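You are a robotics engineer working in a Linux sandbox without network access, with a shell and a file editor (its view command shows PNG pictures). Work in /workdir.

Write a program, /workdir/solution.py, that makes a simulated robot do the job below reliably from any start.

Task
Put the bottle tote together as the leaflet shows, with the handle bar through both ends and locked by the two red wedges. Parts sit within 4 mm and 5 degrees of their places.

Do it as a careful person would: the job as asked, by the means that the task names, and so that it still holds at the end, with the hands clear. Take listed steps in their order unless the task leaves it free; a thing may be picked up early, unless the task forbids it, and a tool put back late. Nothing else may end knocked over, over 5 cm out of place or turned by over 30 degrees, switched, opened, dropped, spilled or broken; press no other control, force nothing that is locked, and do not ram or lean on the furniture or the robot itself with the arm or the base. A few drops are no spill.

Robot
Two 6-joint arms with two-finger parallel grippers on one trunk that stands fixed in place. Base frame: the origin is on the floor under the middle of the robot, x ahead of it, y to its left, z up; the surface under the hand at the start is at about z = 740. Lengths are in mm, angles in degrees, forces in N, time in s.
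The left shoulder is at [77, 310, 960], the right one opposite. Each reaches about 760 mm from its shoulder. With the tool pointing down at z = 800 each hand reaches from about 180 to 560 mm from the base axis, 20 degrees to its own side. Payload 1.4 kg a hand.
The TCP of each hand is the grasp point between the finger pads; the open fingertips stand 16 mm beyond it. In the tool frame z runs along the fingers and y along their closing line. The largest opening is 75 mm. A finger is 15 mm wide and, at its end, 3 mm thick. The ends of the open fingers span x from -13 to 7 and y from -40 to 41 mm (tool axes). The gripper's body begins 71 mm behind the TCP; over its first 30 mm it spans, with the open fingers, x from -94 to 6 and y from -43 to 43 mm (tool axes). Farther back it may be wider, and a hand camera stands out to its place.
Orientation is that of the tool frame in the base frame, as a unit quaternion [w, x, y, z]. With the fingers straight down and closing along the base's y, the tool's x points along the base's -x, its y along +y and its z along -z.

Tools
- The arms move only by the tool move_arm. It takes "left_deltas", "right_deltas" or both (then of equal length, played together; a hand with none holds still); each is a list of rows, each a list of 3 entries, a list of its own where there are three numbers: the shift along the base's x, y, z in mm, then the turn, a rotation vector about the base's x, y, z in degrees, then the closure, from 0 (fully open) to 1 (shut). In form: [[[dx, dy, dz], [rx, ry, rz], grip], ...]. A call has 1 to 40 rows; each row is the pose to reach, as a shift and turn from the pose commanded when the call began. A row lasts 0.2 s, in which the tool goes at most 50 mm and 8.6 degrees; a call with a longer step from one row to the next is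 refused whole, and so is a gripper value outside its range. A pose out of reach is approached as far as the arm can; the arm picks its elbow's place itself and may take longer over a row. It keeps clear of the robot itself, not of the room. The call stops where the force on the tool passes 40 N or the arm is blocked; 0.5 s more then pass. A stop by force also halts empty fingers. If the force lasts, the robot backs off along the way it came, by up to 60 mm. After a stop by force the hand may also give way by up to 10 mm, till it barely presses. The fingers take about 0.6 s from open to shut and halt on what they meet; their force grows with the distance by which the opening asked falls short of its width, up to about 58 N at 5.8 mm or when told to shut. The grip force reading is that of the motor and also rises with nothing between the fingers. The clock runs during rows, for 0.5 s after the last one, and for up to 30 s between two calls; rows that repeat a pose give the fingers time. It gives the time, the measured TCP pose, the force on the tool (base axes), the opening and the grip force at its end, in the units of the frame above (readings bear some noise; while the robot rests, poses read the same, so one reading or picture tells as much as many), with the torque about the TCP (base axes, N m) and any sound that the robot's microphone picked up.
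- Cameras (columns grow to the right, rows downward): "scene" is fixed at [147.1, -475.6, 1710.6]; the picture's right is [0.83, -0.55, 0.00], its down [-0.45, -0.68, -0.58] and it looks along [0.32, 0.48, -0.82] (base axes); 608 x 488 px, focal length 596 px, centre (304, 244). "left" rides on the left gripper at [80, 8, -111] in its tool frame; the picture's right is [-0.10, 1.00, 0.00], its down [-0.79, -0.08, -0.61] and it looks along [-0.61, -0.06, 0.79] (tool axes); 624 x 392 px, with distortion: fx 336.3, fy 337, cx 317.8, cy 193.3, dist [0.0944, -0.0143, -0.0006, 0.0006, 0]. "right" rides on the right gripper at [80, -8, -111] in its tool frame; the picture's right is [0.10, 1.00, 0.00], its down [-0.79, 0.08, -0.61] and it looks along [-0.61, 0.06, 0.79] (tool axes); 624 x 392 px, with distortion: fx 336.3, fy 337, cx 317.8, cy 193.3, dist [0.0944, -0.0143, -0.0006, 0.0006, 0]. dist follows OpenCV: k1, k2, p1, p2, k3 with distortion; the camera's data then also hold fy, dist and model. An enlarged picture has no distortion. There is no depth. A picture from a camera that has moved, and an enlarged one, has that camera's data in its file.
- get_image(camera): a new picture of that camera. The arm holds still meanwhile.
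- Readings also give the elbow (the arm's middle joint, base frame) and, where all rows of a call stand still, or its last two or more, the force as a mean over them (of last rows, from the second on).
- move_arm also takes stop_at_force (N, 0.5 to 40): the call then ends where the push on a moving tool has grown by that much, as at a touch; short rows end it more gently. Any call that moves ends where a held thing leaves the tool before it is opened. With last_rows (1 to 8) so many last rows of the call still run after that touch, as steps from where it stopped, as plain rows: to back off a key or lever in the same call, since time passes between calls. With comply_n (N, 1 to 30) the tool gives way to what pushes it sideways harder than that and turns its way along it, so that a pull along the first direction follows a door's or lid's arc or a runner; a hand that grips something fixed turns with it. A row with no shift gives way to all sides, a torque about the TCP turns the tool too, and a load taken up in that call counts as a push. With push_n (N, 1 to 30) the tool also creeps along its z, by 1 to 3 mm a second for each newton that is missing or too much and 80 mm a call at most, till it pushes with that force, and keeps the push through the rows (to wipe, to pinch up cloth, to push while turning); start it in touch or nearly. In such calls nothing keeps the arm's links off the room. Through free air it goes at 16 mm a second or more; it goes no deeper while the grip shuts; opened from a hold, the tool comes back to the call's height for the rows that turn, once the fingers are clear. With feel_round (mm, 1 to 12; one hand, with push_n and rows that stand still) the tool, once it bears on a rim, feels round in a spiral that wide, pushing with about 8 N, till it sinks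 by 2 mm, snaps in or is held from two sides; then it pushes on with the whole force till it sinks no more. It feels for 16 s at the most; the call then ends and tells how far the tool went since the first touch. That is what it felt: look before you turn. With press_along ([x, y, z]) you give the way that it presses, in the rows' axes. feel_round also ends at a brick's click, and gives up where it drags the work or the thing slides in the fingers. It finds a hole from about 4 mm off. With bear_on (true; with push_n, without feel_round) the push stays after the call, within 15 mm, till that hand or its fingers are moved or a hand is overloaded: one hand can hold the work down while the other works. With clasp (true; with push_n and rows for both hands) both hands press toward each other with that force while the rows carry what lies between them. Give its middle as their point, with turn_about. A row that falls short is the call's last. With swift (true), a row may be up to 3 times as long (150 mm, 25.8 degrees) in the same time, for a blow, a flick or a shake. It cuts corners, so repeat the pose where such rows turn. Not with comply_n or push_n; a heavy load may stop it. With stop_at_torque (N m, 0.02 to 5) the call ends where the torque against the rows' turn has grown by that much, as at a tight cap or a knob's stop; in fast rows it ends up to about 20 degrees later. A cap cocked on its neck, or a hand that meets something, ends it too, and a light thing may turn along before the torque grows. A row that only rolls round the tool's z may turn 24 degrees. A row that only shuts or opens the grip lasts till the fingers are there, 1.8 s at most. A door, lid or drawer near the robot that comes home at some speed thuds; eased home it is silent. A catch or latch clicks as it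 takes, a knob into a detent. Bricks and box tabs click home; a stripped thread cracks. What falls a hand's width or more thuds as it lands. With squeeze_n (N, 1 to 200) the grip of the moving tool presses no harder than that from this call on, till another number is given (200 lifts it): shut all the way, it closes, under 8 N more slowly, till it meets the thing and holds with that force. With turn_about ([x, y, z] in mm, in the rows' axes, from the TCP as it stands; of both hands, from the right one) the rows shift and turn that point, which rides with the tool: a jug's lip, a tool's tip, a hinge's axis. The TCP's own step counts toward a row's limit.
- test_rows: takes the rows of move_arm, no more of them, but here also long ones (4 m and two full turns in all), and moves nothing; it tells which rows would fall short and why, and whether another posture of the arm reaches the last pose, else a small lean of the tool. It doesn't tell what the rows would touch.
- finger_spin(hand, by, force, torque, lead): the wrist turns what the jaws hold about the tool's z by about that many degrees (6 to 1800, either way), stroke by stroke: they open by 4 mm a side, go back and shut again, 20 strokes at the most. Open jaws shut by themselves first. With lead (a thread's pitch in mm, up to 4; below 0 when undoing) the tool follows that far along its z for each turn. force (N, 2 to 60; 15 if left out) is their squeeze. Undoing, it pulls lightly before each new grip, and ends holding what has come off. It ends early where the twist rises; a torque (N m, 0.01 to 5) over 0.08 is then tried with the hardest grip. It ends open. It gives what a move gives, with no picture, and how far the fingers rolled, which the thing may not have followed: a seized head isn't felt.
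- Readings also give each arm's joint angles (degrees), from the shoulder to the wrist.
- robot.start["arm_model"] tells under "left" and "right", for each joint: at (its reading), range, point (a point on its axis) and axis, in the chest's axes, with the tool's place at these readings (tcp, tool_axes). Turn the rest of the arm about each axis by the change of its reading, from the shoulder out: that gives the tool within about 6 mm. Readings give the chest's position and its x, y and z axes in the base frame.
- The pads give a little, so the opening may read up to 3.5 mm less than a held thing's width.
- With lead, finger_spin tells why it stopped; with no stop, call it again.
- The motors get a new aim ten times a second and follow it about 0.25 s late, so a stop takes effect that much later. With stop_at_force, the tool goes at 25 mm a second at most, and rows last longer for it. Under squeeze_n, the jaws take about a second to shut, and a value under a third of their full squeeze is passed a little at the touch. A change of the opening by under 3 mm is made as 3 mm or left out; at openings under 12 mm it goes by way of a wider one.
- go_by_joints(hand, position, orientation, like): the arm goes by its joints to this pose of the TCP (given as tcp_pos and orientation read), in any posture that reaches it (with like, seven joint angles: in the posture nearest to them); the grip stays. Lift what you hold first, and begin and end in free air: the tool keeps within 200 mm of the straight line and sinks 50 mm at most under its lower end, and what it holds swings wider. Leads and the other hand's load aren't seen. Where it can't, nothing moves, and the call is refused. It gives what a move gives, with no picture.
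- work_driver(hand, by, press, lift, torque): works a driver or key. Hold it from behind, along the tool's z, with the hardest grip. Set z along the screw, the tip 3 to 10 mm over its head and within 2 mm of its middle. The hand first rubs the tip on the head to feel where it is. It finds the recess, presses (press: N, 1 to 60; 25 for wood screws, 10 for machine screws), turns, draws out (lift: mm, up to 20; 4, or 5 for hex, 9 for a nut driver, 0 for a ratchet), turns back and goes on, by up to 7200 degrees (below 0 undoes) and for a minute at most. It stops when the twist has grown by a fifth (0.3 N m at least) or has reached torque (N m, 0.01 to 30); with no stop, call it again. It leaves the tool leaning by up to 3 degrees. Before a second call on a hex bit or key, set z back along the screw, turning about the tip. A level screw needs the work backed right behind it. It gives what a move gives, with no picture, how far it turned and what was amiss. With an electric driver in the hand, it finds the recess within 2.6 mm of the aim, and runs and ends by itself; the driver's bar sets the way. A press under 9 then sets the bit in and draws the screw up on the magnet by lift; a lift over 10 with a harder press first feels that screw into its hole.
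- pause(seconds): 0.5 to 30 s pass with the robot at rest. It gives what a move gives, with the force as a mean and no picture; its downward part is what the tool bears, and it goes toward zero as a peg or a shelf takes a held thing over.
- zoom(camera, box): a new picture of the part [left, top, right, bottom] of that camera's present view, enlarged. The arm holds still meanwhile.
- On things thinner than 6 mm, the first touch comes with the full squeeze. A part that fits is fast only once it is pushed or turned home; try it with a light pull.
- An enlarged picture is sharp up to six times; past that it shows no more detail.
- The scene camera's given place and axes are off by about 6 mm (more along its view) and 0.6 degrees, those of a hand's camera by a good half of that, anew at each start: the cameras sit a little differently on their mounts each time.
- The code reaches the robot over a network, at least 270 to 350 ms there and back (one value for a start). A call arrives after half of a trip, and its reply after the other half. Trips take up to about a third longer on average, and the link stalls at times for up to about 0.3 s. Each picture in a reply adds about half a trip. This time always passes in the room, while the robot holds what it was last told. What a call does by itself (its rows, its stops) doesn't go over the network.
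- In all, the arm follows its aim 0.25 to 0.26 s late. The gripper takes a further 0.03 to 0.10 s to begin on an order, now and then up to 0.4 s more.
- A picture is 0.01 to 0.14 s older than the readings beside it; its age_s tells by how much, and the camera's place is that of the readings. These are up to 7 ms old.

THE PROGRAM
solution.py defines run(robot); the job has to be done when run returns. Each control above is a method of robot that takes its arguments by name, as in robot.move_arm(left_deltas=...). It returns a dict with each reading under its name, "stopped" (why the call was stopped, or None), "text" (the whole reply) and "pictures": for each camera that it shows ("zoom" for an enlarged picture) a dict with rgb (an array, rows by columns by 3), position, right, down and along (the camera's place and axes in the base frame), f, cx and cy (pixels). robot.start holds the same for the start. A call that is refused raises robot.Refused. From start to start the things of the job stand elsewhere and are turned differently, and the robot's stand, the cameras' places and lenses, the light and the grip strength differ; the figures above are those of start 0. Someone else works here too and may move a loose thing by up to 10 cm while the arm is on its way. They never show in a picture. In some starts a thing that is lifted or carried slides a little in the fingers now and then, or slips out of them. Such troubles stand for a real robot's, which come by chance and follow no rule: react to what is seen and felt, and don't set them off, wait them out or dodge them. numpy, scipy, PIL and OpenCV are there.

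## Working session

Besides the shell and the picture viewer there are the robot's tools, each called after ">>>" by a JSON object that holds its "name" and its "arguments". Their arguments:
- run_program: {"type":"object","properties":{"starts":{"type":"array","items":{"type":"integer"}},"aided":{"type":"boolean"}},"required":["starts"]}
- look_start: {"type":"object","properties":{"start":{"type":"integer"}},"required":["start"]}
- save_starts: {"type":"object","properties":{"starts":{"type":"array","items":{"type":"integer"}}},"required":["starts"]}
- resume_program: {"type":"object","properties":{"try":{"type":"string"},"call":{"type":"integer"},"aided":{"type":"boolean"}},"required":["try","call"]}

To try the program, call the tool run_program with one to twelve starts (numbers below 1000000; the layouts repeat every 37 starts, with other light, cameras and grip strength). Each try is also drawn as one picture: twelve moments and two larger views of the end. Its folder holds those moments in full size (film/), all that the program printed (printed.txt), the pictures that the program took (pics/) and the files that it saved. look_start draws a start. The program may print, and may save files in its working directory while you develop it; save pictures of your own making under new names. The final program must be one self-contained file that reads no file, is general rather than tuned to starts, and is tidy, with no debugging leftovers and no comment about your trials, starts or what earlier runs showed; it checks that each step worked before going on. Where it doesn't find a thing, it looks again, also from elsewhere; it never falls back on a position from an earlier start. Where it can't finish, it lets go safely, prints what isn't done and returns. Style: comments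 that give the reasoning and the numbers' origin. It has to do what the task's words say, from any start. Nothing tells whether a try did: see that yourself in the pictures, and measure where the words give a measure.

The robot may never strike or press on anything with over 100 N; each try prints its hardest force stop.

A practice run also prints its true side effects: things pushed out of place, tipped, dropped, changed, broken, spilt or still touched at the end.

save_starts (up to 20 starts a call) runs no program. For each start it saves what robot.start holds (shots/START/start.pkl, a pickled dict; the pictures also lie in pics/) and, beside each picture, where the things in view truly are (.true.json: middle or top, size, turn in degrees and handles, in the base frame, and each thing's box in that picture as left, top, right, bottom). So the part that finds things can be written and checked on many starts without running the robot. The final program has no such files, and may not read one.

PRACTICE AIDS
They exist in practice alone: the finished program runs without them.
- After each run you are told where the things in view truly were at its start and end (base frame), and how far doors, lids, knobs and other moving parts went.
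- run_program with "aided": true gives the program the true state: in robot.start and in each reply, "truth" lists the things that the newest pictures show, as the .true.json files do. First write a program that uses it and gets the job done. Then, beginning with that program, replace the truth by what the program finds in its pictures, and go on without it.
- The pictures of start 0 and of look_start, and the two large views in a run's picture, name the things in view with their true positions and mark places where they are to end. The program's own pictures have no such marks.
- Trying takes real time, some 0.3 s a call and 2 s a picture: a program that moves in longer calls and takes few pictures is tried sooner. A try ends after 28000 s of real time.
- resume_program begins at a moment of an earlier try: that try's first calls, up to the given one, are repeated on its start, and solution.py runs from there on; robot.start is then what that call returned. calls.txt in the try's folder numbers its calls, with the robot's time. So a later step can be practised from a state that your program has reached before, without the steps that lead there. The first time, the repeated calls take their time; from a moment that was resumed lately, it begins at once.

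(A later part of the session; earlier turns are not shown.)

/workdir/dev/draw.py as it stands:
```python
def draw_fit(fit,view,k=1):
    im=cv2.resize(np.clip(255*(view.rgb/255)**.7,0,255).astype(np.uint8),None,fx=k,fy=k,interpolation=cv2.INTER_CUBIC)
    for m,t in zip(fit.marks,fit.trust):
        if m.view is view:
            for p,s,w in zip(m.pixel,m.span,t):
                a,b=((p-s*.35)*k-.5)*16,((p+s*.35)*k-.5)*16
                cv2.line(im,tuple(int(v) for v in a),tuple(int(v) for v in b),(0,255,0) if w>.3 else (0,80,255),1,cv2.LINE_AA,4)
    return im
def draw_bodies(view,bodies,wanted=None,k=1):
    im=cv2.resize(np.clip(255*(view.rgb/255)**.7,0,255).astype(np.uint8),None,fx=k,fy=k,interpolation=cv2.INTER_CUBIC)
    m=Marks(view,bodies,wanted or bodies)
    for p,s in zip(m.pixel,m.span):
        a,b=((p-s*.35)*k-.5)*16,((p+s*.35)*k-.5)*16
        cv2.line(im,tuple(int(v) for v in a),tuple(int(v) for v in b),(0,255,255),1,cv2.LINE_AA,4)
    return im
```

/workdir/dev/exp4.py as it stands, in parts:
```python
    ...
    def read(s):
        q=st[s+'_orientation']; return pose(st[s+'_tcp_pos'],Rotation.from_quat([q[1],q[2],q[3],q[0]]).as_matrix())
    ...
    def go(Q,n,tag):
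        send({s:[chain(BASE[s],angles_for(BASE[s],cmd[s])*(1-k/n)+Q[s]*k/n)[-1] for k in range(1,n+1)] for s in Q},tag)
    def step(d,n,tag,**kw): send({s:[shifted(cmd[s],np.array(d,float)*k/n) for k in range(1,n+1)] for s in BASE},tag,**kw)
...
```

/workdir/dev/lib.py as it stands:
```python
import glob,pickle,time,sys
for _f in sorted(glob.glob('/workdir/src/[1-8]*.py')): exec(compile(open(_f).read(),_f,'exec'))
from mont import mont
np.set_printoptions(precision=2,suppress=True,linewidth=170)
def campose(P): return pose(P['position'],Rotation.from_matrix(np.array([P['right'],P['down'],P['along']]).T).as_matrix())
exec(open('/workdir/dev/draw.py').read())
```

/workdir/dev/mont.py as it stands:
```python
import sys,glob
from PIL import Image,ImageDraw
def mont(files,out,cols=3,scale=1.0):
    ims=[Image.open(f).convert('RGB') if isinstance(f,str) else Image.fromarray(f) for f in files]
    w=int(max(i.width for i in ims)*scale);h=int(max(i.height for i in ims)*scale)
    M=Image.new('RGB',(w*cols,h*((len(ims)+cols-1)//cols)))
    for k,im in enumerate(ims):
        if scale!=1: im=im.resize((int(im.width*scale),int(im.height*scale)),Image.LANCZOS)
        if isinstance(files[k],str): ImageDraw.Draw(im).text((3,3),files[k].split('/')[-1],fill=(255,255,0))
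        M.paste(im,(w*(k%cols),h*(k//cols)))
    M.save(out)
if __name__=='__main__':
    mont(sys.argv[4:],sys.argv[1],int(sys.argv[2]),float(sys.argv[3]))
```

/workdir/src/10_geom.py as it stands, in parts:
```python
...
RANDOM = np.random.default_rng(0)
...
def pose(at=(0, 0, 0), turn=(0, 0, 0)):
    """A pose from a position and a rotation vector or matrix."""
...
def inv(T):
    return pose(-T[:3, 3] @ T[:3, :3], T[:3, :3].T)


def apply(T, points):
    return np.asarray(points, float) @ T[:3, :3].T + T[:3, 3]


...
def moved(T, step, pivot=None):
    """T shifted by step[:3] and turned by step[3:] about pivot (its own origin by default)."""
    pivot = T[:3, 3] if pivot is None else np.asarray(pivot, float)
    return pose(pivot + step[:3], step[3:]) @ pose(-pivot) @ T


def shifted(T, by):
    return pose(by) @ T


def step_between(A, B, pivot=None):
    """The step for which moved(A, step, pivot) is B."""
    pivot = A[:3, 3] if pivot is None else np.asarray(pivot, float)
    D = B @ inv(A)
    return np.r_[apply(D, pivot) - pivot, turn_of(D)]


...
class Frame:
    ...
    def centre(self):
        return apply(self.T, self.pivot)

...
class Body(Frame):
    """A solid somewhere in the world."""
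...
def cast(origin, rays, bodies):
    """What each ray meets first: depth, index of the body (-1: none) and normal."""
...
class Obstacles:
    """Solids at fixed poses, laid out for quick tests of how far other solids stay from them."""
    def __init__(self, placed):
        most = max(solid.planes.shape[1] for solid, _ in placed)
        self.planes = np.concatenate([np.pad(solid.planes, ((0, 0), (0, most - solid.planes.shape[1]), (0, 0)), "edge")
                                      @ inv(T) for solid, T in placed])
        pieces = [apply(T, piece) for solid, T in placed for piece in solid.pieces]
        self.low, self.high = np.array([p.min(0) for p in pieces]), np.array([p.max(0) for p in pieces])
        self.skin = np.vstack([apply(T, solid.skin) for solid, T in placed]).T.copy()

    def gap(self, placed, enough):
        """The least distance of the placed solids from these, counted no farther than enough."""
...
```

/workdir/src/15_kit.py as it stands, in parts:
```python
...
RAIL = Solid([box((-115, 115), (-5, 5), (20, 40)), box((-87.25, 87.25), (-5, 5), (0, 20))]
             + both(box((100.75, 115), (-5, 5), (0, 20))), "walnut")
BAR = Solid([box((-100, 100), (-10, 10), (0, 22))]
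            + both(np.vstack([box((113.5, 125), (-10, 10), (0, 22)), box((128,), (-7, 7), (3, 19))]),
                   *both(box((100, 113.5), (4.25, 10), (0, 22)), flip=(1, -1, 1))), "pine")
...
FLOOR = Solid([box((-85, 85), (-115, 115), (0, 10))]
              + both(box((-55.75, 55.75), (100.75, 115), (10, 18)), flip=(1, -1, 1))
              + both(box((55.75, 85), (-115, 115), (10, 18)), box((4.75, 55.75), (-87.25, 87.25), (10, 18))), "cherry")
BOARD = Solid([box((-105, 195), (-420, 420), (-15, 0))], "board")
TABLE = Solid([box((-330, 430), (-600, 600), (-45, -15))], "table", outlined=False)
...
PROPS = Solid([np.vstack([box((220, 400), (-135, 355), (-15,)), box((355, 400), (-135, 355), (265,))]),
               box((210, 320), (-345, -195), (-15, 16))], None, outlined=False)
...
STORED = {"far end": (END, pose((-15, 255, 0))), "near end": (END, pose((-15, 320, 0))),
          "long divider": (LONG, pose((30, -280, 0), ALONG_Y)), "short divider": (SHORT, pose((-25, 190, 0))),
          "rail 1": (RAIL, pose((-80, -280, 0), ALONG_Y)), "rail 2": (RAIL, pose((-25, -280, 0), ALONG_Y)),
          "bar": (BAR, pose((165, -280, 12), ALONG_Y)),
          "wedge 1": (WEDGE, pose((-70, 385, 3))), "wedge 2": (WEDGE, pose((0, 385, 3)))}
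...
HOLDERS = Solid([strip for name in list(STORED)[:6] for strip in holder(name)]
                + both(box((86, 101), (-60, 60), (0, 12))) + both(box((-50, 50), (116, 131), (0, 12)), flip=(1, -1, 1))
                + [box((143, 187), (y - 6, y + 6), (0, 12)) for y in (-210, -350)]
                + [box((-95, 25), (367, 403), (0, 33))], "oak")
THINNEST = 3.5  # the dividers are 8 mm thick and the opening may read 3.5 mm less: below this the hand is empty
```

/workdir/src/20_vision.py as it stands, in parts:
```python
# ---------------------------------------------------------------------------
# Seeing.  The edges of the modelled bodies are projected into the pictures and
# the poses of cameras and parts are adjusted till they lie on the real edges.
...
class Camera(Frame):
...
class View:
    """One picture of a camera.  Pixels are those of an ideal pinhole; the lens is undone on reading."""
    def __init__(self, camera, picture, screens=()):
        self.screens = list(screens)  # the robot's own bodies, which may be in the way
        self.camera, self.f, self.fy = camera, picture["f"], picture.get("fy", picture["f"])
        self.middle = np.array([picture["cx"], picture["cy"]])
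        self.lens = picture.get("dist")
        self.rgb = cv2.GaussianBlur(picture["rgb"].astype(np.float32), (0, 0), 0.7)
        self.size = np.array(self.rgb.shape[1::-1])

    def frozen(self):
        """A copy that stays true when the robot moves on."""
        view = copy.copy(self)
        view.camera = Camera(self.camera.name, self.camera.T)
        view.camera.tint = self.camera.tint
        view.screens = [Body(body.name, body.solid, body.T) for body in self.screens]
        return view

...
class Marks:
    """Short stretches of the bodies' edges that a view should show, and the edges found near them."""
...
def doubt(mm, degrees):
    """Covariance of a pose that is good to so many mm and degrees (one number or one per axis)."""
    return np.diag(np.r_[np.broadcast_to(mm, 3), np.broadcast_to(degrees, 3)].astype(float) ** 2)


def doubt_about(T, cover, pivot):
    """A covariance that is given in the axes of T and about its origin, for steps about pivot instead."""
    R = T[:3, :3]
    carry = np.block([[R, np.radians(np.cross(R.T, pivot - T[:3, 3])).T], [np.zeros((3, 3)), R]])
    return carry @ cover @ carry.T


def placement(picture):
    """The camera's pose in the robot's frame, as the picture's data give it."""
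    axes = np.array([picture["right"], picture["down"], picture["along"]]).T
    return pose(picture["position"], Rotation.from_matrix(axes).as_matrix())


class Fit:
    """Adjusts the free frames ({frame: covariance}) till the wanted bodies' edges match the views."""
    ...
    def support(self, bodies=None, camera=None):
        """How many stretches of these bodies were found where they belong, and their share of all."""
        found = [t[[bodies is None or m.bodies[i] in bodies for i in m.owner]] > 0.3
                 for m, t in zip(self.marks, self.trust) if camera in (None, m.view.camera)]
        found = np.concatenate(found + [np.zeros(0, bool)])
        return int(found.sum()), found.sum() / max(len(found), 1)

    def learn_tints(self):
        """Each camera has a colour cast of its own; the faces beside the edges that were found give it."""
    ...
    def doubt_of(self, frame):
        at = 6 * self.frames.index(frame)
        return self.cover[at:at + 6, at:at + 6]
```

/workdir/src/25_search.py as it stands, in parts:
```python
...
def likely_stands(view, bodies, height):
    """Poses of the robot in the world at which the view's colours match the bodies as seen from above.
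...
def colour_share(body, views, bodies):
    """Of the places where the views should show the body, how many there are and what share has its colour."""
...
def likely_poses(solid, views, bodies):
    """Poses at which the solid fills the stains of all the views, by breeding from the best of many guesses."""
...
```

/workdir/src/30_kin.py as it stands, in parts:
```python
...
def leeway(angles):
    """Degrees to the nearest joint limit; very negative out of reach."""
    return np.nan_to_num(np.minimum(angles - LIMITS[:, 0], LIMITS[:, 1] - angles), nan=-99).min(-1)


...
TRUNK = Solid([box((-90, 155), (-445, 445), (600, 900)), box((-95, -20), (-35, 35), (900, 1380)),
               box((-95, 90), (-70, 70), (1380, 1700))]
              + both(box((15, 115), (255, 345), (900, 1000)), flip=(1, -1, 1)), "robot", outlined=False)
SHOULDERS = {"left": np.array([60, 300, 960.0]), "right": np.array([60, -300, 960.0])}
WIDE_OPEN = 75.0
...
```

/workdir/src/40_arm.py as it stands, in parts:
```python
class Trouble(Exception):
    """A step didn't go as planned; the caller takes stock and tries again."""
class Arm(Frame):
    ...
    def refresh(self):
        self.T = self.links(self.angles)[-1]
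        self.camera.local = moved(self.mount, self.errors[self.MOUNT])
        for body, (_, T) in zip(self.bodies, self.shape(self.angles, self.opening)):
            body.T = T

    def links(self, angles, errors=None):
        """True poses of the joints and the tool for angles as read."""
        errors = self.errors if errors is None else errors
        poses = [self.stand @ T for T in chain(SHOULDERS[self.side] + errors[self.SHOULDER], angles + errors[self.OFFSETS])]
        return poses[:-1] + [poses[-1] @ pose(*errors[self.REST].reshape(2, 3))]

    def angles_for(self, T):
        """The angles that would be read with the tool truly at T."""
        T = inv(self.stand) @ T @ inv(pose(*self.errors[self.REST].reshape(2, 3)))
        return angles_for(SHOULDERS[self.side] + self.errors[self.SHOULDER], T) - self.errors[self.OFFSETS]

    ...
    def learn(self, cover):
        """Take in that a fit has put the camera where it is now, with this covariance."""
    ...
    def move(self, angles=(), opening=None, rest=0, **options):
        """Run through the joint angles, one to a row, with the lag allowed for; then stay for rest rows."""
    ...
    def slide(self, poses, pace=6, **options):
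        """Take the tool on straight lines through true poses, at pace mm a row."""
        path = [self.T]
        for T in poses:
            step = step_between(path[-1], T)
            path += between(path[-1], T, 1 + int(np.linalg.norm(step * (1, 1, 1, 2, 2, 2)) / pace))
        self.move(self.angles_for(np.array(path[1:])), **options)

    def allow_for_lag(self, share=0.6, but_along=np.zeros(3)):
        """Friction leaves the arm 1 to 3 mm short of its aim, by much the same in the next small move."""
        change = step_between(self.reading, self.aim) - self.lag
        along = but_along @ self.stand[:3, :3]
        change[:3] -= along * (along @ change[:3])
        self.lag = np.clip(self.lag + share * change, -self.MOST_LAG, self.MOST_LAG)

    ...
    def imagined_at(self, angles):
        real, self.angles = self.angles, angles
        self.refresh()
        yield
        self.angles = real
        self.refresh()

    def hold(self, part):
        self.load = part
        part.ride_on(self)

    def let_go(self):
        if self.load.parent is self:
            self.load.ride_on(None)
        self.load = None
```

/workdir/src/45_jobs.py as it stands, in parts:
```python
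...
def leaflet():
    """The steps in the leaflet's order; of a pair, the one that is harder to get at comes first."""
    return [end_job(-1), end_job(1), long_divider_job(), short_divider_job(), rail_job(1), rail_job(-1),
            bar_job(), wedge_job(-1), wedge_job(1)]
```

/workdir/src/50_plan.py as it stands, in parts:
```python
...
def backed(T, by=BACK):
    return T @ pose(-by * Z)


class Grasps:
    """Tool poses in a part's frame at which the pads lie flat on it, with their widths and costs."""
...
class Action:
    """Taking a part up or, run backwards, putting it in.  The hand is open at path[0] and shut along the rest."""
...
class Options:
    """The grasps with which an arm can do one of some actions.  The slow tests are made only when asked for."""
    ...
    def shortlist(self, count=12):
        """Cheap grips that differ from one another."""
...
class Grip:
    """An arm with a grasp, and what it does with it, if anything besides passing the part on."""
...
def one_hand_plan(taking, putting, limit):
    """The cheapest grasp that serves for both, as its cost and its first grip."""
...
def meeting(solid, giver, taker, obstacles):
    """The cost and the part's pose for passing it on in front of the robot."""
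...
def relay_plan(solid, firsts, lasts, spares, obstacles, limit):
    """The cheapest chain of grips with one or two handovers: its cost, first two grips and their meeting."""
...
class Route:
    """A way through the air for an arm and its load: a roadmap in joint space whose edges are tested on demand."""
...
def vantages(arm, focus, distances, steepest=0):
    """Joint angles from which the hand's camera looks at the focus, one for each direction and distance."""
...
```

```bash
cd /workdir && cat > src/60_eyes.py <<'E'
# ---------------------------------------------------------------------------
# What the robot knows of its bench, and how it keeps that true.
# ---------------------------------------------------------------------------

BOARD_HEIGHT = 755                                    # the table's 740 mm and the board's 15
PARKED = np.array([62, 0, 0, 80, 0, 0.0])             # of the left arm: swung out beside the table
IN_FINGERS = doubt((2.5, 1, 2.5), (1, 2.5, 1))        # in tool axes: the pads fix a part in three ways only
IN_JOINT = doubt((0.5, 0.5, 0.3), (0.7, 0.5, 0.4))    # a seated part may shift and rock within its play
LYING = doubt((3, 3, 1), (2, 2, 2))


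def ball(centre, radius):
    return centre + radius * np.vstack([np.eye(3), -np.eye(3)])


class Bench:
    def __init__(self, robot):
        self.robot = robot
        self.floor = Body("floor", FLOOR)
        self.fixtures = [self.floor] + [Body("fixture", solid) for solid in (BOARD, HOLDERS, TABLE, PROPS)]
        self.parts = [Body(name, solid, T) for name, (solid, T) in STORED.items()]
        self.lost = []  # parts that are not where they were believed to be
        self.trunk = Body("trunk", TRUNK)
        self.arms = [Arm(robot, side, self.trunk.T) for side in SHOULDERS]
        self.robot_bodies = [self.trunk] + self.arms[0].bodies + self.arms[1].bodies
        picture = robot.start["pictures"]["scene"]
        self.scene = Camera("scene", placement(picture), self.trunk, picture)

    @property
    def bodies(self):
        return self.fixtures + [part for part in self.parts if part not in self.lost]

    def other(self, arm):
        return self.arms[arm is self.arms[0]]

    def obstacles(self, without=None, arm=None):
        """All that stands on the bench; for an arm that is to move, also the other arm and its load."""
        bodies = [self.trunk] + [body for body in self.bodies if body is not without and body.parent is None]
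        if arm:
            other = self.other(arm)
            bodies += other.bodies + [other.load] * (other.load not in (None, without))
        return Obstacles([(body.solid, body.T) for body in bodies])

    # -- moving about ---------------------------------------------------------

    def travel(self, arm, angles, opening=None, margin=Route.MARGIN):
        if leeway(angles) <= 0:
            raise Trouble(f"the {arm.side} arm can't reach there")
        widest = arm.opening if arm.load or opening is None else max(opening, arm.opening)
        arm.lag = np.zeros(6)
        arm.move(Route(arm, angles, widest, self.obstacles(arm=arm), margin).rows() or [angles], opening, rest=2)

    def parked(self, arm):
        return PARKED * (1 if arm.side == "left" else -1, 1, 1, 1, 1, 1)

    def park(self, arm):
        if not arm.load and np.abs(arm.angles - self.parked(arm)).max() > 5:
            self.travel(arm, self.parked(arm), margin=35)

    # -- looking --------------------------------------------------------------

    def picture(self, camera, around=None):
        """A list of one new view, enlarged to the given points; none if they can't be seen."""
        if around is None:
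            picture = self.robot.get_image(camera=camera.name)["pictures"][camera.name]
        else:
            window = camera.window(around)
            if window is None:
                return []
            picture = self.robot.zoom(camera=camera.name, box=window)["pictures"]["zoom"]
        return [View(camera, picture, self.robot_bodies)]

    def look(self, arms, around=None, sought=None, seated=()):
        """Take pictures and bring the hands, the sought bodies ({body: covariance}) and seated parts up to date."""
        sought = sought or {}
        bodies = self.bodies
        steady = [body for body in bodies if body not in sought and body.parent is None]
        free = {**{arm: arm.doubt() for arm in arms}, **{part: IN_JOINT for part in seated}, **sought}
        expected = {frame: frame.local for frame in free}
        views, placed, sure = [], {}, []
        for arm in arms:
            own = self.picture(arm.camera, around) if around is not None else []
            if not own or not arm.sighted and own[0].f > 1.3 * arm.camera.whole.f:
                own = self.picture(arm.camera) + own
            fit = Fit(own[:1], bodies, {arm: free[arm]}, steady)
            count, share = fit.support()
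            if count >= 20 and share >= 0.3:
                sure.append(arm)
                placed[arm] = 4 * fit.cover
            else:
                arm.local, placed[arm] = expected[arm], free[arm]
            views += own
        if around is not None:
            eye = self.scene.T[:3, 3]
            if (cast(eye, around - eye, self.robot_bodies)[0] > 1).mean() > 0.4:
                views += self.picture(self.scene, around)
                free[self.scene] = doubt(0.3, 0.02)
        if sought:
            Fit(views, bodies, {**placed, **sought}, steady + list(sought), expected=expected)
        fit = Fit(views, bodies, free, steady + list(sought), search=False, expected=expected)
        fit.learn_tints()
        for arm in arms:
            if arm in sure or any(self.shown(body, fit) for body in sought):
                arm.learn(fit.doubt_of(arm))
            else:
                arm.refresh()
        return fit

    def shown(self, part, fit):
        """Whether the fit's pictures bear out that the part is where it is believed to be."""
        count, share = fit.support([part])
        return count >= 6 and share >= 0.4 and colour_share(part, fit.views, fit.bodies)[1] >= 0.5

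    def find_board(self):
        """Place the robot and the scene camera relative to the board."""
        given = self.scene.local
        for attempt in range(3):
            self.trunk.T, self.scene.local = np.eye(4), given
            view, = self.picture(self.scene)
            for stand in likely_stands(view, self.bodies, BOARD_HEIGHT):
                self.scene.local, self.trunk.pivot = given, inv(stand)[:3, 3]
                self.stand_at(stand)
                fit = Fit([view], self.bodies, {self.trunk: doubt((12, 12, 2), (0.01, 0.01, 2)), self.scene: doubt(7, 0.6)})
                count, share = fit.support()
                if count >= 60 and share >= 0.4:
                    self.stand_at(self.trunk.T)
                    fit.learn_tints()
                    return
            # The arms may hide the board: raise them and swing them out, further each time.
            for arm in self.arms:
                out = self.parked(arm) * (1 + attempt / 3, 1, 1, 1, 1, 1) - 15 * np.eye(6)[1]
                raised = np.r_[arm.angles[0], out[1:]]
                arm.move(np.vstack([np.linspace(arm.angles, raised, 12)[1:], np.linspace(raised, out, 20)]))
        raise Trouble("the board with the tote's parts isn't to be seen")

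    def stand_at(self, T):
        self.trunk.T = T
        for arm in self.arms:
            arm.stand = T
            arm.refresh()

    def overview(self, arm, focus):
        """A picture from well above the focus, from where the arm's errors are least known; a list of one or none."""
        obstacles, choices = self.obstacles(arm=arm), []
        for angles in vantages(arm, focus, (300, 380), steepest=0.6)[:40]:
            with arm.imagined_at(angles):
                news = np.linalg.slogdet(arm.doubt())[1]
                high = arm.T[2, 3] > 130  # above whatever may lie about
            if high and obstacles.gap(arm.shape(angles, WIDE_OPEN), 50) >= 50:
                choices.append((np.linalg.norm((angles - arm.angles) * Arm.LEVERS) / 400 - news, len(choices), angles))
        if not choices:
            return []
        self.travel(arm, min(choices)[2], WIDE_OPEN, margin=45)
        fit = self.look([arm])
        return [fit.views[0].frozen()] if arm.sighted else []

    def survey(self):
        """Get to know both arms' errors from a few pictures each, and see where every part is."""
        self.find_board()
        views = []
        for arm, side in zip(self.arms, (1, -1)):
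            for focus in ((0, 200), (30, 300), (0, 60), (0, 280), (40, 160)):
                views += self.overview(arm, np.array([focus[0], side * focus[1], 20]))
            self.park(arm)
        overhead = [view for y in (-280, 0, 280) for view in self.picture(self.scene, ball(np.array([30, y, 30]), 170))]
        Fit(overhead, self.bodies, {self.scene: doubt(3, 0.2)}).learn_tints()
        views += [view.frozen() for view in overhead]
        Fit(views, self.bodies, {self.floor: doubt((1, 1, 0.1), (0.05, 0.05, 0.4))}, [self.floor])
        for part in self.parts:
            if not self.shown(part, Fit(views, self.bodies, {part: LYING}, [part])):
                self.lost.append(part)
        for part in list(self.lost):
            self.find(part, views)

    def spot(self, part, views):
        """Look for a lost part in the views."""
        bodies, best = self.bodies + [part], (0, part.T)
        for T in likely_poses(part.solid, views, self.bodies):
            part.T = T
            for spread in (doubt(6, 6), doubt(2, 2)):
                fit = Fit(views, bodies, {part: spread}, [part])
            count, share = fit.support()
            if count * share > best[0] and count >= 20 and self.shown(part, fit):
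                best = (count * share, part.T)
        part.T = best[1]
        if best[0]:
            self.lost.remove(part)
        return best[0] > 0

    def find(self, part, views=()):
        """Find a lost part: in the given views, then around where it last was, then all over the table."""
        views, last = list(views), np.r_[part.centre[:2], 0]
        for focus in [None, last, last] + [np.array([x, y, 0]) for x in (0, -160, 130) for y in (0, -300, 300)]:
            if focus is not None:
                for arm in sorted(self.arms, key=lambda arm: np.linalg.norm(arm.links(arm.angles)[0][:3, 3] - focus)):
                    if not arm.load:
                        self.park(self.other(arm))
                        views += self.overview(arm, focus)
                views += [view.frozen() for view in self.picture(self.scene, ball(focus, 220))]
            if views and self.spot(part, views[-14:]):
                return
        raise Trouble(f"the {part.name} is nowhere to be seen")

    def post_watcher(self, worker, angles, around, unsure):
        """Put the free hand where its camera tells the most about the unsure bodies ({body: covariance}).

        angles: those through which the worker will go; the middle one is where it matters."""
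        watcher = self.other(worker)
        sweep = [placed for row in angles for placed in worker.shape(row, WIDE_OPEN / 2)]
        sweep += [(worker.load.solid, worker.links(row)[-1] @ worker.load.local) for row in angles]
        obstacles, sweep, focus = self.obstacles(), Obstacles(sweep), around.mean(0)
        frames = [watcher, *unsure]
        known = np.linalg.inv(block_diag(doubt(1.5, 0.3), *unsure.values()))
        weights = np.r_[np.zeros(6), np.tile(np.diag(doubt(1, 1.3)), len(unsure))]  # a degree is 1.3 mm at a joint
        view, choices = View(watcher.camera, watcher.camera.whole.picture, self.robot_bodies), []
        with worker.imagined_at(angles[len(angles) // 2]):
            for row in vantages(watcher, focus, (230, 300, 400)):
                shape = watcher.shape(row, WIDE_OPEN)
                if len(choices) == 45 or sweep.gap(shape, 35) < 35 or obstacles.gap(shape, 30) < 30:
                    continue
                with watcher.imagined_at(row):
                    marks = Marks(view, self.bodies, self.bodies)
                    slopes = marks.slopes(frames) / marks.scale[:, None]
                # About every 25 mm of a clear edge is a measurement to 0.2 mm, or to half a pixel of the enlargement.
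                worth = (np.linalg.norm(marks.span, axis=1) / marks.scale / 25 * np.where(marks.alike, 0.25, 1)
                         * (np.linalg.norm(marks.point - focus, axis=1) < 170) / (0.2 ** 2 + (marks.depth / 1500) ** 2))
                left = np.diag(np.linalg.inv(known + slopes.T * worth @ slopes)) @ weights
                choices.append((left, len(choices), row))
        for _, _, row in sorted(choices)[:3]:
            try:
                self.travel(watcher, row, WIDE_OPEN, margin=28)
                return [watcher]
            except Trouble:
                continue
        return []


E
cat > src/70_work.py <<'E'
# ---------------------------------------------------------------------------
# The work.
# ---------------------------------------------------------------------------

def misplacement(part, T):
    """How far each of the part's corners is from where it would be at T."""
    return apply(part.T, part.solid.corners) - apply(T, part.solid.corners)


class Assembly(Bench):
    def __init__(self, robot):
        super().__init__(robot)
        self.jobs = leaflet()
        self.grasps = {}

    @property
    def seated(self):
        return [job.part for job in self.jobs if job.part]

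    # -- planning -------------------------------------------------------------

    def ways_to_take(self, part):
        """Straight up and, where the arm is too short for that, with the part rolled over by the closing fingers."""
        without = self.obstacles(part)
        obstacles, corners = (self.obstacles(), without), part.solid.corners
        actions = []
        for roll in (0, 7, -7, 14, -14, 21, -21, 28, -28, 35, -35):
            T = moved(part.T, np.r_[0, 0, 0, roll * part.T[:3, 0]], part.centre)
            T = shifted(T, Z * (apply(part.T, corners)[:, 2].min() - apply(T, corners)[:, 2].min()))
            if roll and (part.solid not in (RAIL, BAR) or without.gap([(part.solid, shifted(T, 2 * Z))], 1) < -1):
                continue
            lift = next((lift for lift in (25, 35, 50, 70, 100) if without.gap([(part.solid, shifted(T, lift * Z))], 12) >= 12), 130)
            path = [shifted(T, Z * lift * share) for share in (0, 0.5, 1)]
            actions.append(Action(part, path, obstacles, (22, 11), abs(roll) / 7))
        return actions

    def ways_to_put(self, job, part):
        without, actions = self.obstacles(part), []
        for way in job.ways:
            with_part = Obstacles(without.placed + [(job.solid, way.at(way.stop))])
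            path = [way.at(left) for left in way.stations(way.stop, way.start, 25)]
            actions.append(Action(part, path, (with_part, without), (16, 9), way.cost, way))
        return actions

    def plan(self, job, parts, holder=None):
        """The next grip towards the job's end: (grip,) to take a part up or put it in, or two and their meeting."""
        if job.solid not in self.grasps:
            self.grasps[job.solid] = Grasps.of(job.solid)
        grasps, best = self.grasps[job.solid], (np.inf, None)
        for part in parts:
            to_put = self.ways_to_put(job, part)
            putting = [Options(arm, grasps, to_put) for arm in self.arms]
            if holder:
                held = Grasps(inv(part.local)[None], [holder.opening + 1], [0])
                grip = Options(holder, held, to_put, strict=False).grip(0)
                best, taking = (grip.cost, (grip,)), []
                firsts = [Grip(holder, grip.grasp, grip.width)]
            else:
                to_take = self.ways_to_take(part)
                taking = [Options(arm, grasps, to_take) for arm in self.arms]
                for pair in zip(taking, putting):
                    cost, grip = one_hand_plan(*pair, best[0])
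                    best = (cost, (grip,)) if grip else best
            if best[0] > HANDOVER_COST + (4 if holder else 8):  # else no relay could be cheaper
                if not holder:
                    firsts = [grip for options in taking for grip in options.shortlist()]
                lasts = [grip for options in putting for grip in options.shortlist()]
                plain = RANDOM.permutation(np.flatnonzero(grasps.costs < 0.3))[:16]
                spares = [Grip(arm, grasps.poses[k], grasps.widths[k], 1) for arm in self.arms for k in plain]
                cost, relay = relay_plan(job.solid, firsts, lasts, spares, self.obstacles(part), best[0])
                best = (cost, relay if holder else relay[:1]) if relay else best
        if np.isinf(best[0]):
            raise Trouble(f"there is no grasp that gets the {job.name} to its place")
        return best[1]

    # -- taking ---------------------------------------------------------------

    def in_fingers(self, arm, scale=1):
        return doubt_about(arm.T, IN_FINGERS * scale ** 2, arm.load.centre)

    def close_in(self, grip, part, hand, arms, spread):
        """Grasp the part; hand is the tool's pose in its frame.  The open hand stands back from there."""
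        arm, believed = grip.arm, part.T
        around = ball(apply(part.T, hand[:3, 3]), 110)
        if not self.shown(part, self.look(arms, around, {part: spread})):
            part.T = believed
            if not self.shown(part, self.look(arms, around, {part: 9 * spread})):
                if part.parent is None:
                    self.lost.append(part)
                raise Trouble(f"the {part.name} isn't where it was")
        if np.abs(misplacement(part, believed)).max() > 12:
            raise Trouble(f"the {part.name} has moved")
        hand = part.T @ hand
        for by in (BACK - 12, 12, 0, 0):
            off = np.linalg.norm(step_between(arm.T, backed(hand, by))[:3])
            if off > 1.2:
                arm.slide([backed(hand, by)], pace=8, rest=1)
                arm.allow_for_lag()
        arm.move(opening=0, rest=3)
        if not max(grip.width - 4.5, THINNEST) < arm.opening < grip.width + 2.5:
            opening = arm.opening
            self.withdraw(arm, grip.opening)
            raise Trouble(f"the fingers shut to {opening:.0f} mm on a width of {grip.width:.0f} mm")
        part.T = arm.T @ inv(grip.grasp)
        arm.hold(part)

    def withdraw(self, arm, opening):
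        """Take the strain off the arm, open the fingers and draw them back."""
        if arm.load:
            arm.let_go()
        arm.lag = np.zeros(6)
        arm.move([arm.angles], rest=1)
        arm.move(opening=opening, rest=2)
        clear = next((by for by in range(BACK, 0, -10) if leeway(arm.angles_for(backed(arm.T, by))) > 0), 0)
        arm.slide([backed(arm.T, clear)], pace=8, rest=1)

    def take_up(self, grip):
        arm, action, part = grip.arm, grip.action, grip.action.part
        self.park(self.other(arm))
        hand = action.path[0] @ grip.grasp
        self.travel(arm, arm.angles_for(backed(hand)), grip.opening)
        self.close_in(grip, part, inv(part.T) @ hand, [arm], LYING)
        arm.slide([shifted(arm.T, action.path[-1][:3, 3] - action.path[0][:3, 3])])

    def hand_over(self, giver, taker, meeting):
        part = giver.arm.load
        self.park(taker.arm)
        self.travel(giver.arm, giver.arm.angles_for(meeting @ giver.grasp))
        self.travel(taker.arm, taker.arm.angles_for(backed(part.T @ taker.grasp)), taker.opening)
        self.close_in(taker, part, taker.grasp, self.arms, self.in_fingers(giver.arm))
        self.withdraw(giver.arm, giver.opening)
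        self.park(giver.arm)

    # -- putting in -----------------------------------------------------------

    def mate(self, solid, point):
        return min((body for body in [self.floor] + self.seated if body.solid is solid),
                   key=lambda body: np.linalg.norm(body.centre - point))

    def drift(self, job):
        """The shift and yaw that take the job's seat to where its mates really are."""
        middle, rows, offsets = job.seats[0][:3, 3], [0.1 * np.eye(3)], [np.zeros(3)]
        for solid, point, axes in job.joints:
            mate = self.mate(solid, point)
            seats = next((other.seats for other in self.jobs if other.part is mate), [np.eye(4)])
            seat = max(seats, key=lambda seat: seat[:3, 0] @ mate.T[:3, 0])
            offset = apply(mate.T @ inv(seat), point) - point
            rows.append([[*axis[:2], np.radians(np.cross(point - middle, axis)[2])] for axis in axes])
            offsets.append(np.dot(axes, offset))
        x, y, yaw = np.linalg.lstsq(np.vstack(rows), np.concatenate(offsets), rcond=None)[0]
        return moved(np.eye(4), np.array([x, y, 0, 0, 0, yaw]), middle)

    def put_in(self, job, grip):
        arm, way, part = grip.arm, grip.action.way, grip.arm.load
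        self.park(self.other(arm))
        self.travel(arm, arm.angles_for(way.at(way.start) @ grip.grasp))
        insertion = Insertion(self, job, arm, way)
        try:
            insertion.run()
        except Trouble:
            if arm.load:
                insertion.advance(way.start)
            raise
        self.withdraw(arm, grip.opening)
        fit = self.look(insertion.arms, insertion.around(0), {part: doubt((1.5, 1.5, 1 + way.stop), 2)}, insertion.mates)
        if not self.shown(part, fit):
            self.lost.append(part)
            raise Trouble(f"the {job.name} didn't stay in its place")
        if not self.sits(part, job):
            raise Trouble(f"the {job.name} isn't home")
        job.part = part

    def sits(self, part, job):
        """Within 3 mm at every corner, which leaves 1 mm of the 4 allowed for what the pictures may be off."""
        return min(np.linalg.norm(misplacement(part, seat), axis=1).max() for seat in job.seats) < 3

    def do(self, job):
        for _ in range(5):
            holder = next((arm for arm in self.arms if arm.load), None)
            for part in list(self.lost):
                self.find(part)
            if not holder:
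                self.take_up(*self.plan(job, [p for p in self.parts if p.solid is job.solid and p not in self.seated]))
                continue
            plan = self.plan(job, [holder.load], holder)
            if len(plan) == 1:
                return self.put_in(job, *plan)
            self.hand_over(*plan)
        raise Trouble(f"the {job.name} goes from hand to hand")

    def assemble(self):
        self.survey()
        for job in self.jobs:
            for attempt in range(4):
                held = [arm.load for arm in self.arms if arm.load]
                try:
                    self.do(job)
                    break
                except Trouble as trouble:
                    print(trouble)
            else:
                raise Trouble(f"the {job.name} couldn't be put in")


class Insertion:
    """Takes a held part along its way, looking after every step.

    Each small move ends about 0.5 mm off by chance, and the joints allow 0.75 mm.  So the part is lined up
    just before each gate and tried; where it doesn't pass, it is lifted and tried again.  It is never dragged,
    as the parts that it meets stand loose."""

    def __init__(self, assembly, job, arm, way):
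        self.assembly, self.job, self.arm, self.way, self.part = assembly, job, arm, way, arm.load
        self.mates = list({assembly.mate(solid, point) for solid, point, _ in job.joints} - {assembly.floor})
        self.arms = [arm]

    def around(self, left):
        """Points that take in the joints and as much of the part as is near them."""
        joints = np.array([point for _, point, _ in self.job.joints], float)
        corners = apply(self.way.at(left), self.part.solid.corners)
        middle = joints.mean(0)
        return np.vstack([ball(point, 45) for point in joints] + [middle + np.clip(corners - middle, -110, 110)])

    def goal(self, left):
        return self.assembly.drift(self.job) @ self.way.at(left)

    @property
    def left(self):
        """The distance that the part's most backward corner still has to go."""
        about = -misplacement(self.part, self.goal(0)).mean(0) @ self.way.heading
        return about - (misplacement(self.part, self.goal(about)) @ self.way.heading).min()

    @property
    def astray(self):
        """How far to the side of its way the part's leading end is."""
        heading, off = self.way.heading, misplacement(self.part, self.goal(self.left))
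        ahead = apply(self.part.T, self.part.solid.corners) @ heading
        return np.abs((off - np.outer(off @ heading, heading))[ahead > ahead.max() - 22]).max()

    def measure(self, scale=0.4):
        assembly, believed = self.assembly, self.part.local
        for scale in (scale, 3):
            self.part.local = believed
            fit = assembly.look(self.arms, self.around(self.left), {self.part: assembly.in_fingers(self.arm, scale)}, self.mates)
            if assembly.shown(self.part, fit):
                return
        self.part.local = believed
        raise Trouble(f"the {self.job.name} can't be made out in the hand")

    def advance(self, to, aside=np.zeros(3), free=True):
        """Go along the way till this distance is left; free: whether nothing should be touched."""
        stations = self.way.stations(self.left, to, 5 if abs(self.left - to) > 15 else 2.5)[1:]
        self.arm.slide([shifted(self.goal(left), aside) @ inv(self.part.local) for left in stations], rest=2)
        if free:
            self.arm.allow_for_lag()

    def run(self):
        way, arm, assembly = self.way, self.arm, self.assembly
        ahead = [arm.angles_for(backed(way.at(left) @ inv(self.part.local), by))
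                 for left, by in ((way.start, 0), ((way.start + way.gates[0]) / 2, 0), (way.gates[-1] + 3, 0), (way.stop, 0), (way.stop, BACK))]
        unsure = {self.part: assembly.in_fingers(arm, 0.6), **{mate: IN_JOINT for mate in self.mates}}
        self.arms += assembly.post_watcher(arm, [row for row in ahead if leeway(row) > -5], self.around(way.gates[-1]), unsure)
        self.measure(1.5)
        misses = 0
        while self.left > way.stop + 1.2:
            left = self.left
            gate = next((gate for gate in way.gates if gate < left + 2), None)
            if gate is not None and left > gate + 10:
                to = max(gate + 5, left - 50)
                self.advance(to)
            elif gate is not None:
                # After a few misses the pictures are suspect, and the aim is scattered more and more.
                aside = np.cross(way.heading, RANDOM.normal(size=3)) * 0.15 * max(misses - 2, 0)
                for _ in range(3):
                    if self.astray > 0.6 or self.left < gate + 1.5:
                        self.advance(gate + 3.5, aside)
                to = gate - 6
                self.advance(to, aside, free=False)
            else:
                to = max(way.stop - 3 - misses, left - 50)
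                self.advance(to, free=False)
            self.measure()
            if self.left > max(to + 4, way.stop + 1.2):
                misses += 1
                if misses > 12:
                    raise Trouble(f"the {self.job.name} doesn't go in")
                self.advance(self.left + 4)
                self.measure()


def run(robot):
    assembly = Assembly(robot)
    try:
        assembly.assemble()
    except Trouble as trouble:
        print(trouble)
    for arm in assembly.arms:
        assembly.park(arm)
E
python3 - <<'E'
p='/workdir/src/10_geom.py'; s=open(p).read()
s=s.replace('''        most = max(solid.planes.shape[1] for solid, _ in placed)
''','''        self.placed = placed
        most = max(solid.planes.shape[1] for solid, _ in placed)
''')
open(p,'w').write(s)
p='/workdir/src/20_vision.py'; s=open(p).read()
s=s.replace("        self.screens = list(screens)  #","        self.picture = picture\n        self.screens = list(screens)  #")
open(p,'w').write(s)
E
cat > dev/fake.py <<'E'
from lib import *
class Fake:
    def __init__(self,s=0):
        self.start=pickle.load(open(f'/workdir/shots/{s}/start.pkl','rb')); self.st=dict(self.start); self.n=0; self.rows=0
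        self.T={}
        for side in SHOULDERS:
            w,x,y,z=self.st[side+'_orientation']; self.T[side]=pose(self.st[side+'_tcp_pos'],Rotation.from_quat([x,y,z,w]).as_matrix())
        self.width={}
    def move_arm(self,**kw):
        self.n+=1
        for side in SHOULDERS:
            rows=kw.get(side+'_deltas')
            if rows:
                assert len(rows)<=40; self.rows+=len(rows)
                T=self.T[side]=moved(self.T[side],np.r_[rows[-1][0],rows[-1][1]]); x,y,z,w=Rotation.from_matrix(T[:3,:3]).as_quat()
                self.st.update({side+'_tcp_pos':T[:3,3],side+'_orientation':[w,x,y,z],side+'_opening':max(75*(1-rows[-1][2]),self.width.get(side,0))})
        return dict(self.st,stopped=None,text='')
class Blind(Assembly):
    def look(self,*a,**k): return None
    def shown(self,*a): return True
    def sits(self,part,job):
        part.T=min(job.seats,key=lambda T:np.abs(misplacement(part,T)).max()); return True
    def close_in(self,grip,*a):
        self.robot.width[grip.arm.side]=grip.width; super().close_in(grip,*a)
    def post_watcher(self,*a):
        if not self.watch: return []
        t=time.time(); r=super().post_watcher(*a); print('     watcher',r and r[0].camera.T[:3,3].round(),round(time.time()-t,1)); return r
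    def plan(self,job,parts,holder=None):
        t=time.time(); p=super().plan(job,parts,holder)
        g=p[0] if len(p)==1 else p[1]; a=g.action
        print('  ',job.name,'take' if not holder else 'put ' if len(p)==1 else 'pass',g.arm.side,a and a.part.name,'cost %.1f act %.1f'%(g.cost,a.cost if a else 0),'at',g.grasp[:3,3].round(),'z',g.grasp[:3,2].round(2),'x',g.grasp[:3,0].round(1),'open',round(g.opening),'t %.1f'%(time.time()-t),flush=True)
        return p
def sim(x0,y0,rails={},err=0,watch=False):
    r=Fake(); a=Blind(r); a.watch=watch; a.stand_at(pose((-x0,-y0,-755)))
    for arm in a.arms:
        arm.errors[:9]=err*RANDOM.normal(size=9)*Arm.SPREAD[:9]*[.5,.5,.5,1,1,1,.6,.2,.5]; arm.refresh()
    for p in a.parts:
        if p.name in rails: p.T=rails[p.name]@pose(-RAIL.centre)
    t=time.time(); print(x0,y0)
    for job in a.jobs:
        try: a.do(job)
        except Trouble as e:
            print('TROUBLE',e)
            for arm in a.arms:
                if arm.load: part=arm.load; arm.let_go()
            job.part=[p for p in a.parts if p.solid is job.solid and p not in a.seated][0]; job.part.T=job.seats[0]
    print('calls',r.n,'rows',r.rows,'time',round(time.time()-t))
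if __name__=='__main__':
    sim(int(sys.argv[1]),int(sys.argv[2]),watch=len(sys.argv)>3)
E
timeout 500 python3 dev/fake.py 475 0 w
```

```text
475 0
   end take left far end cost 2.2 act 0.0 at [-16.   0. 148.] z [ 0.87  0.   -0.5 ] x [-0.5  0.  -0.9] open 34 t 0.5
   end put  left far end cost 2.0 act 0.0 at [-16.   0. 148.] z [ 0.87 -0.   -0.5 ] x [-0.5 -0.  -0.9] open 29 t 0.0
     watcher [  86. -243.  333.] 0.5
   end take left near end cost 1.6 act 0.0 at [  5.   0. 144.] z [ 0.34  0.   -0.94] x [-0.9  0.  -0.3] open 34 t 0.1
TROUBLE no free way for the left arm
   long divider take right long divider cost 4.4 act 0.0 at [44.  0. 83.] z [-0.17 -0.   -0.98] x [ 1.   0.  -0.2] open 30 t 1.0
   long divider put  right long divider cost 5.7 act 0.0 at [44. -0. 83.] z [-0.17  0.   -0.98] x [ 1.   0.  -0.2] open 25 t 0.0
TROUBLE no free way for the right arm
   short divider take left short divider cost 1.9 act 0.0 at [-30.   0.  51.] z [ 0.5   0.   -0.87] x [-0.9  0.  -0.5] open 30 t 0.5
   short divider put  left short divider cost 2.1 act 0.0 at [-30.   0.  51.] z [ 0.5  -0.   -0.87] x [-0.9 -0.  -0.5] open 25 t 0.0
     watcher [-278. -233.  248.] 0.4
   rail take right rail 2 cost 2.7 act 0.0 at [-10.   0.  43.] z [-0.64 -0.   -0.77] x [ 0.8  0.  -0.6] open 32 t 4.4
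   rail put  right rail 2 cost 5.4 act 3.0 at [-10.  -0.  43.] z [-0.64  0.   -0.77] x [ 0.8 -0.  -0.6] open 27 t 0.2
     watcher [-272.  124.  262.] 0.5
   rail take right rail 1 cost 2.8 act 0.0 at [-10.   0.  43.] z [-0.64 -0.   -0.77] x [ 0.8  0.  -0.6] open 32 t 5.8
   rail put  right rail 1 cost 2.0 act 0.0 at [-10.  -0.  43.] z [-0.64  0.   -0.77] x [ 0.8  0.  -0.6] open 27 t 0.2
     watcher [-303.  197.  350.] 0.7
   handle bar take right bar cost 10.1 act 4.0 at [120.   0.  16.] z [-0.17 -0.   -0.98] x [-1.   0.   0.2] open 42 t 7.8
   handle bar put  right bar cost 5.9 act 0.0 at [120.  -0.  16.] z [-0.17  0.   -0.98] x [-1.  -0.   0.2] open 37 t 0.2
     watcher [-166.  -76.  319.] 1.4
   wedge take left wedge 2 cost 2.7 act 0.0 at [-1.  0. 66.] z [ 0.94  0.   -0.34] x [-0.3  0.  -0.9] open 34 t 0.4
   wedge put  left wedge 2 cost 1.4 act 0.0 at [-1.  0. 66.] z [ 0.94  0.   -0.34] x [-0.3 -0.  -0.9] open 29 t 0.0
     watcher [ -51. -396.  273.] 0.3
   wedge take left wedge 1 cost 3.0 act 0.0 at [-1.  0. 70.] z [ 0.5   0.   -0.87] x [-0.9  0.  -0.5] open 34 t 0.9
   wedge put  left wedge 1 cost 1.5 act 0.0 at [-1.  0. 70.] z [ 0.5   0.   -0.87] x [-0.9 -0.  -0.5] open 29 t 0.0
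     watcher [-147. -147.  273.] 0.4
calls 126 rows 1387 time 31
```

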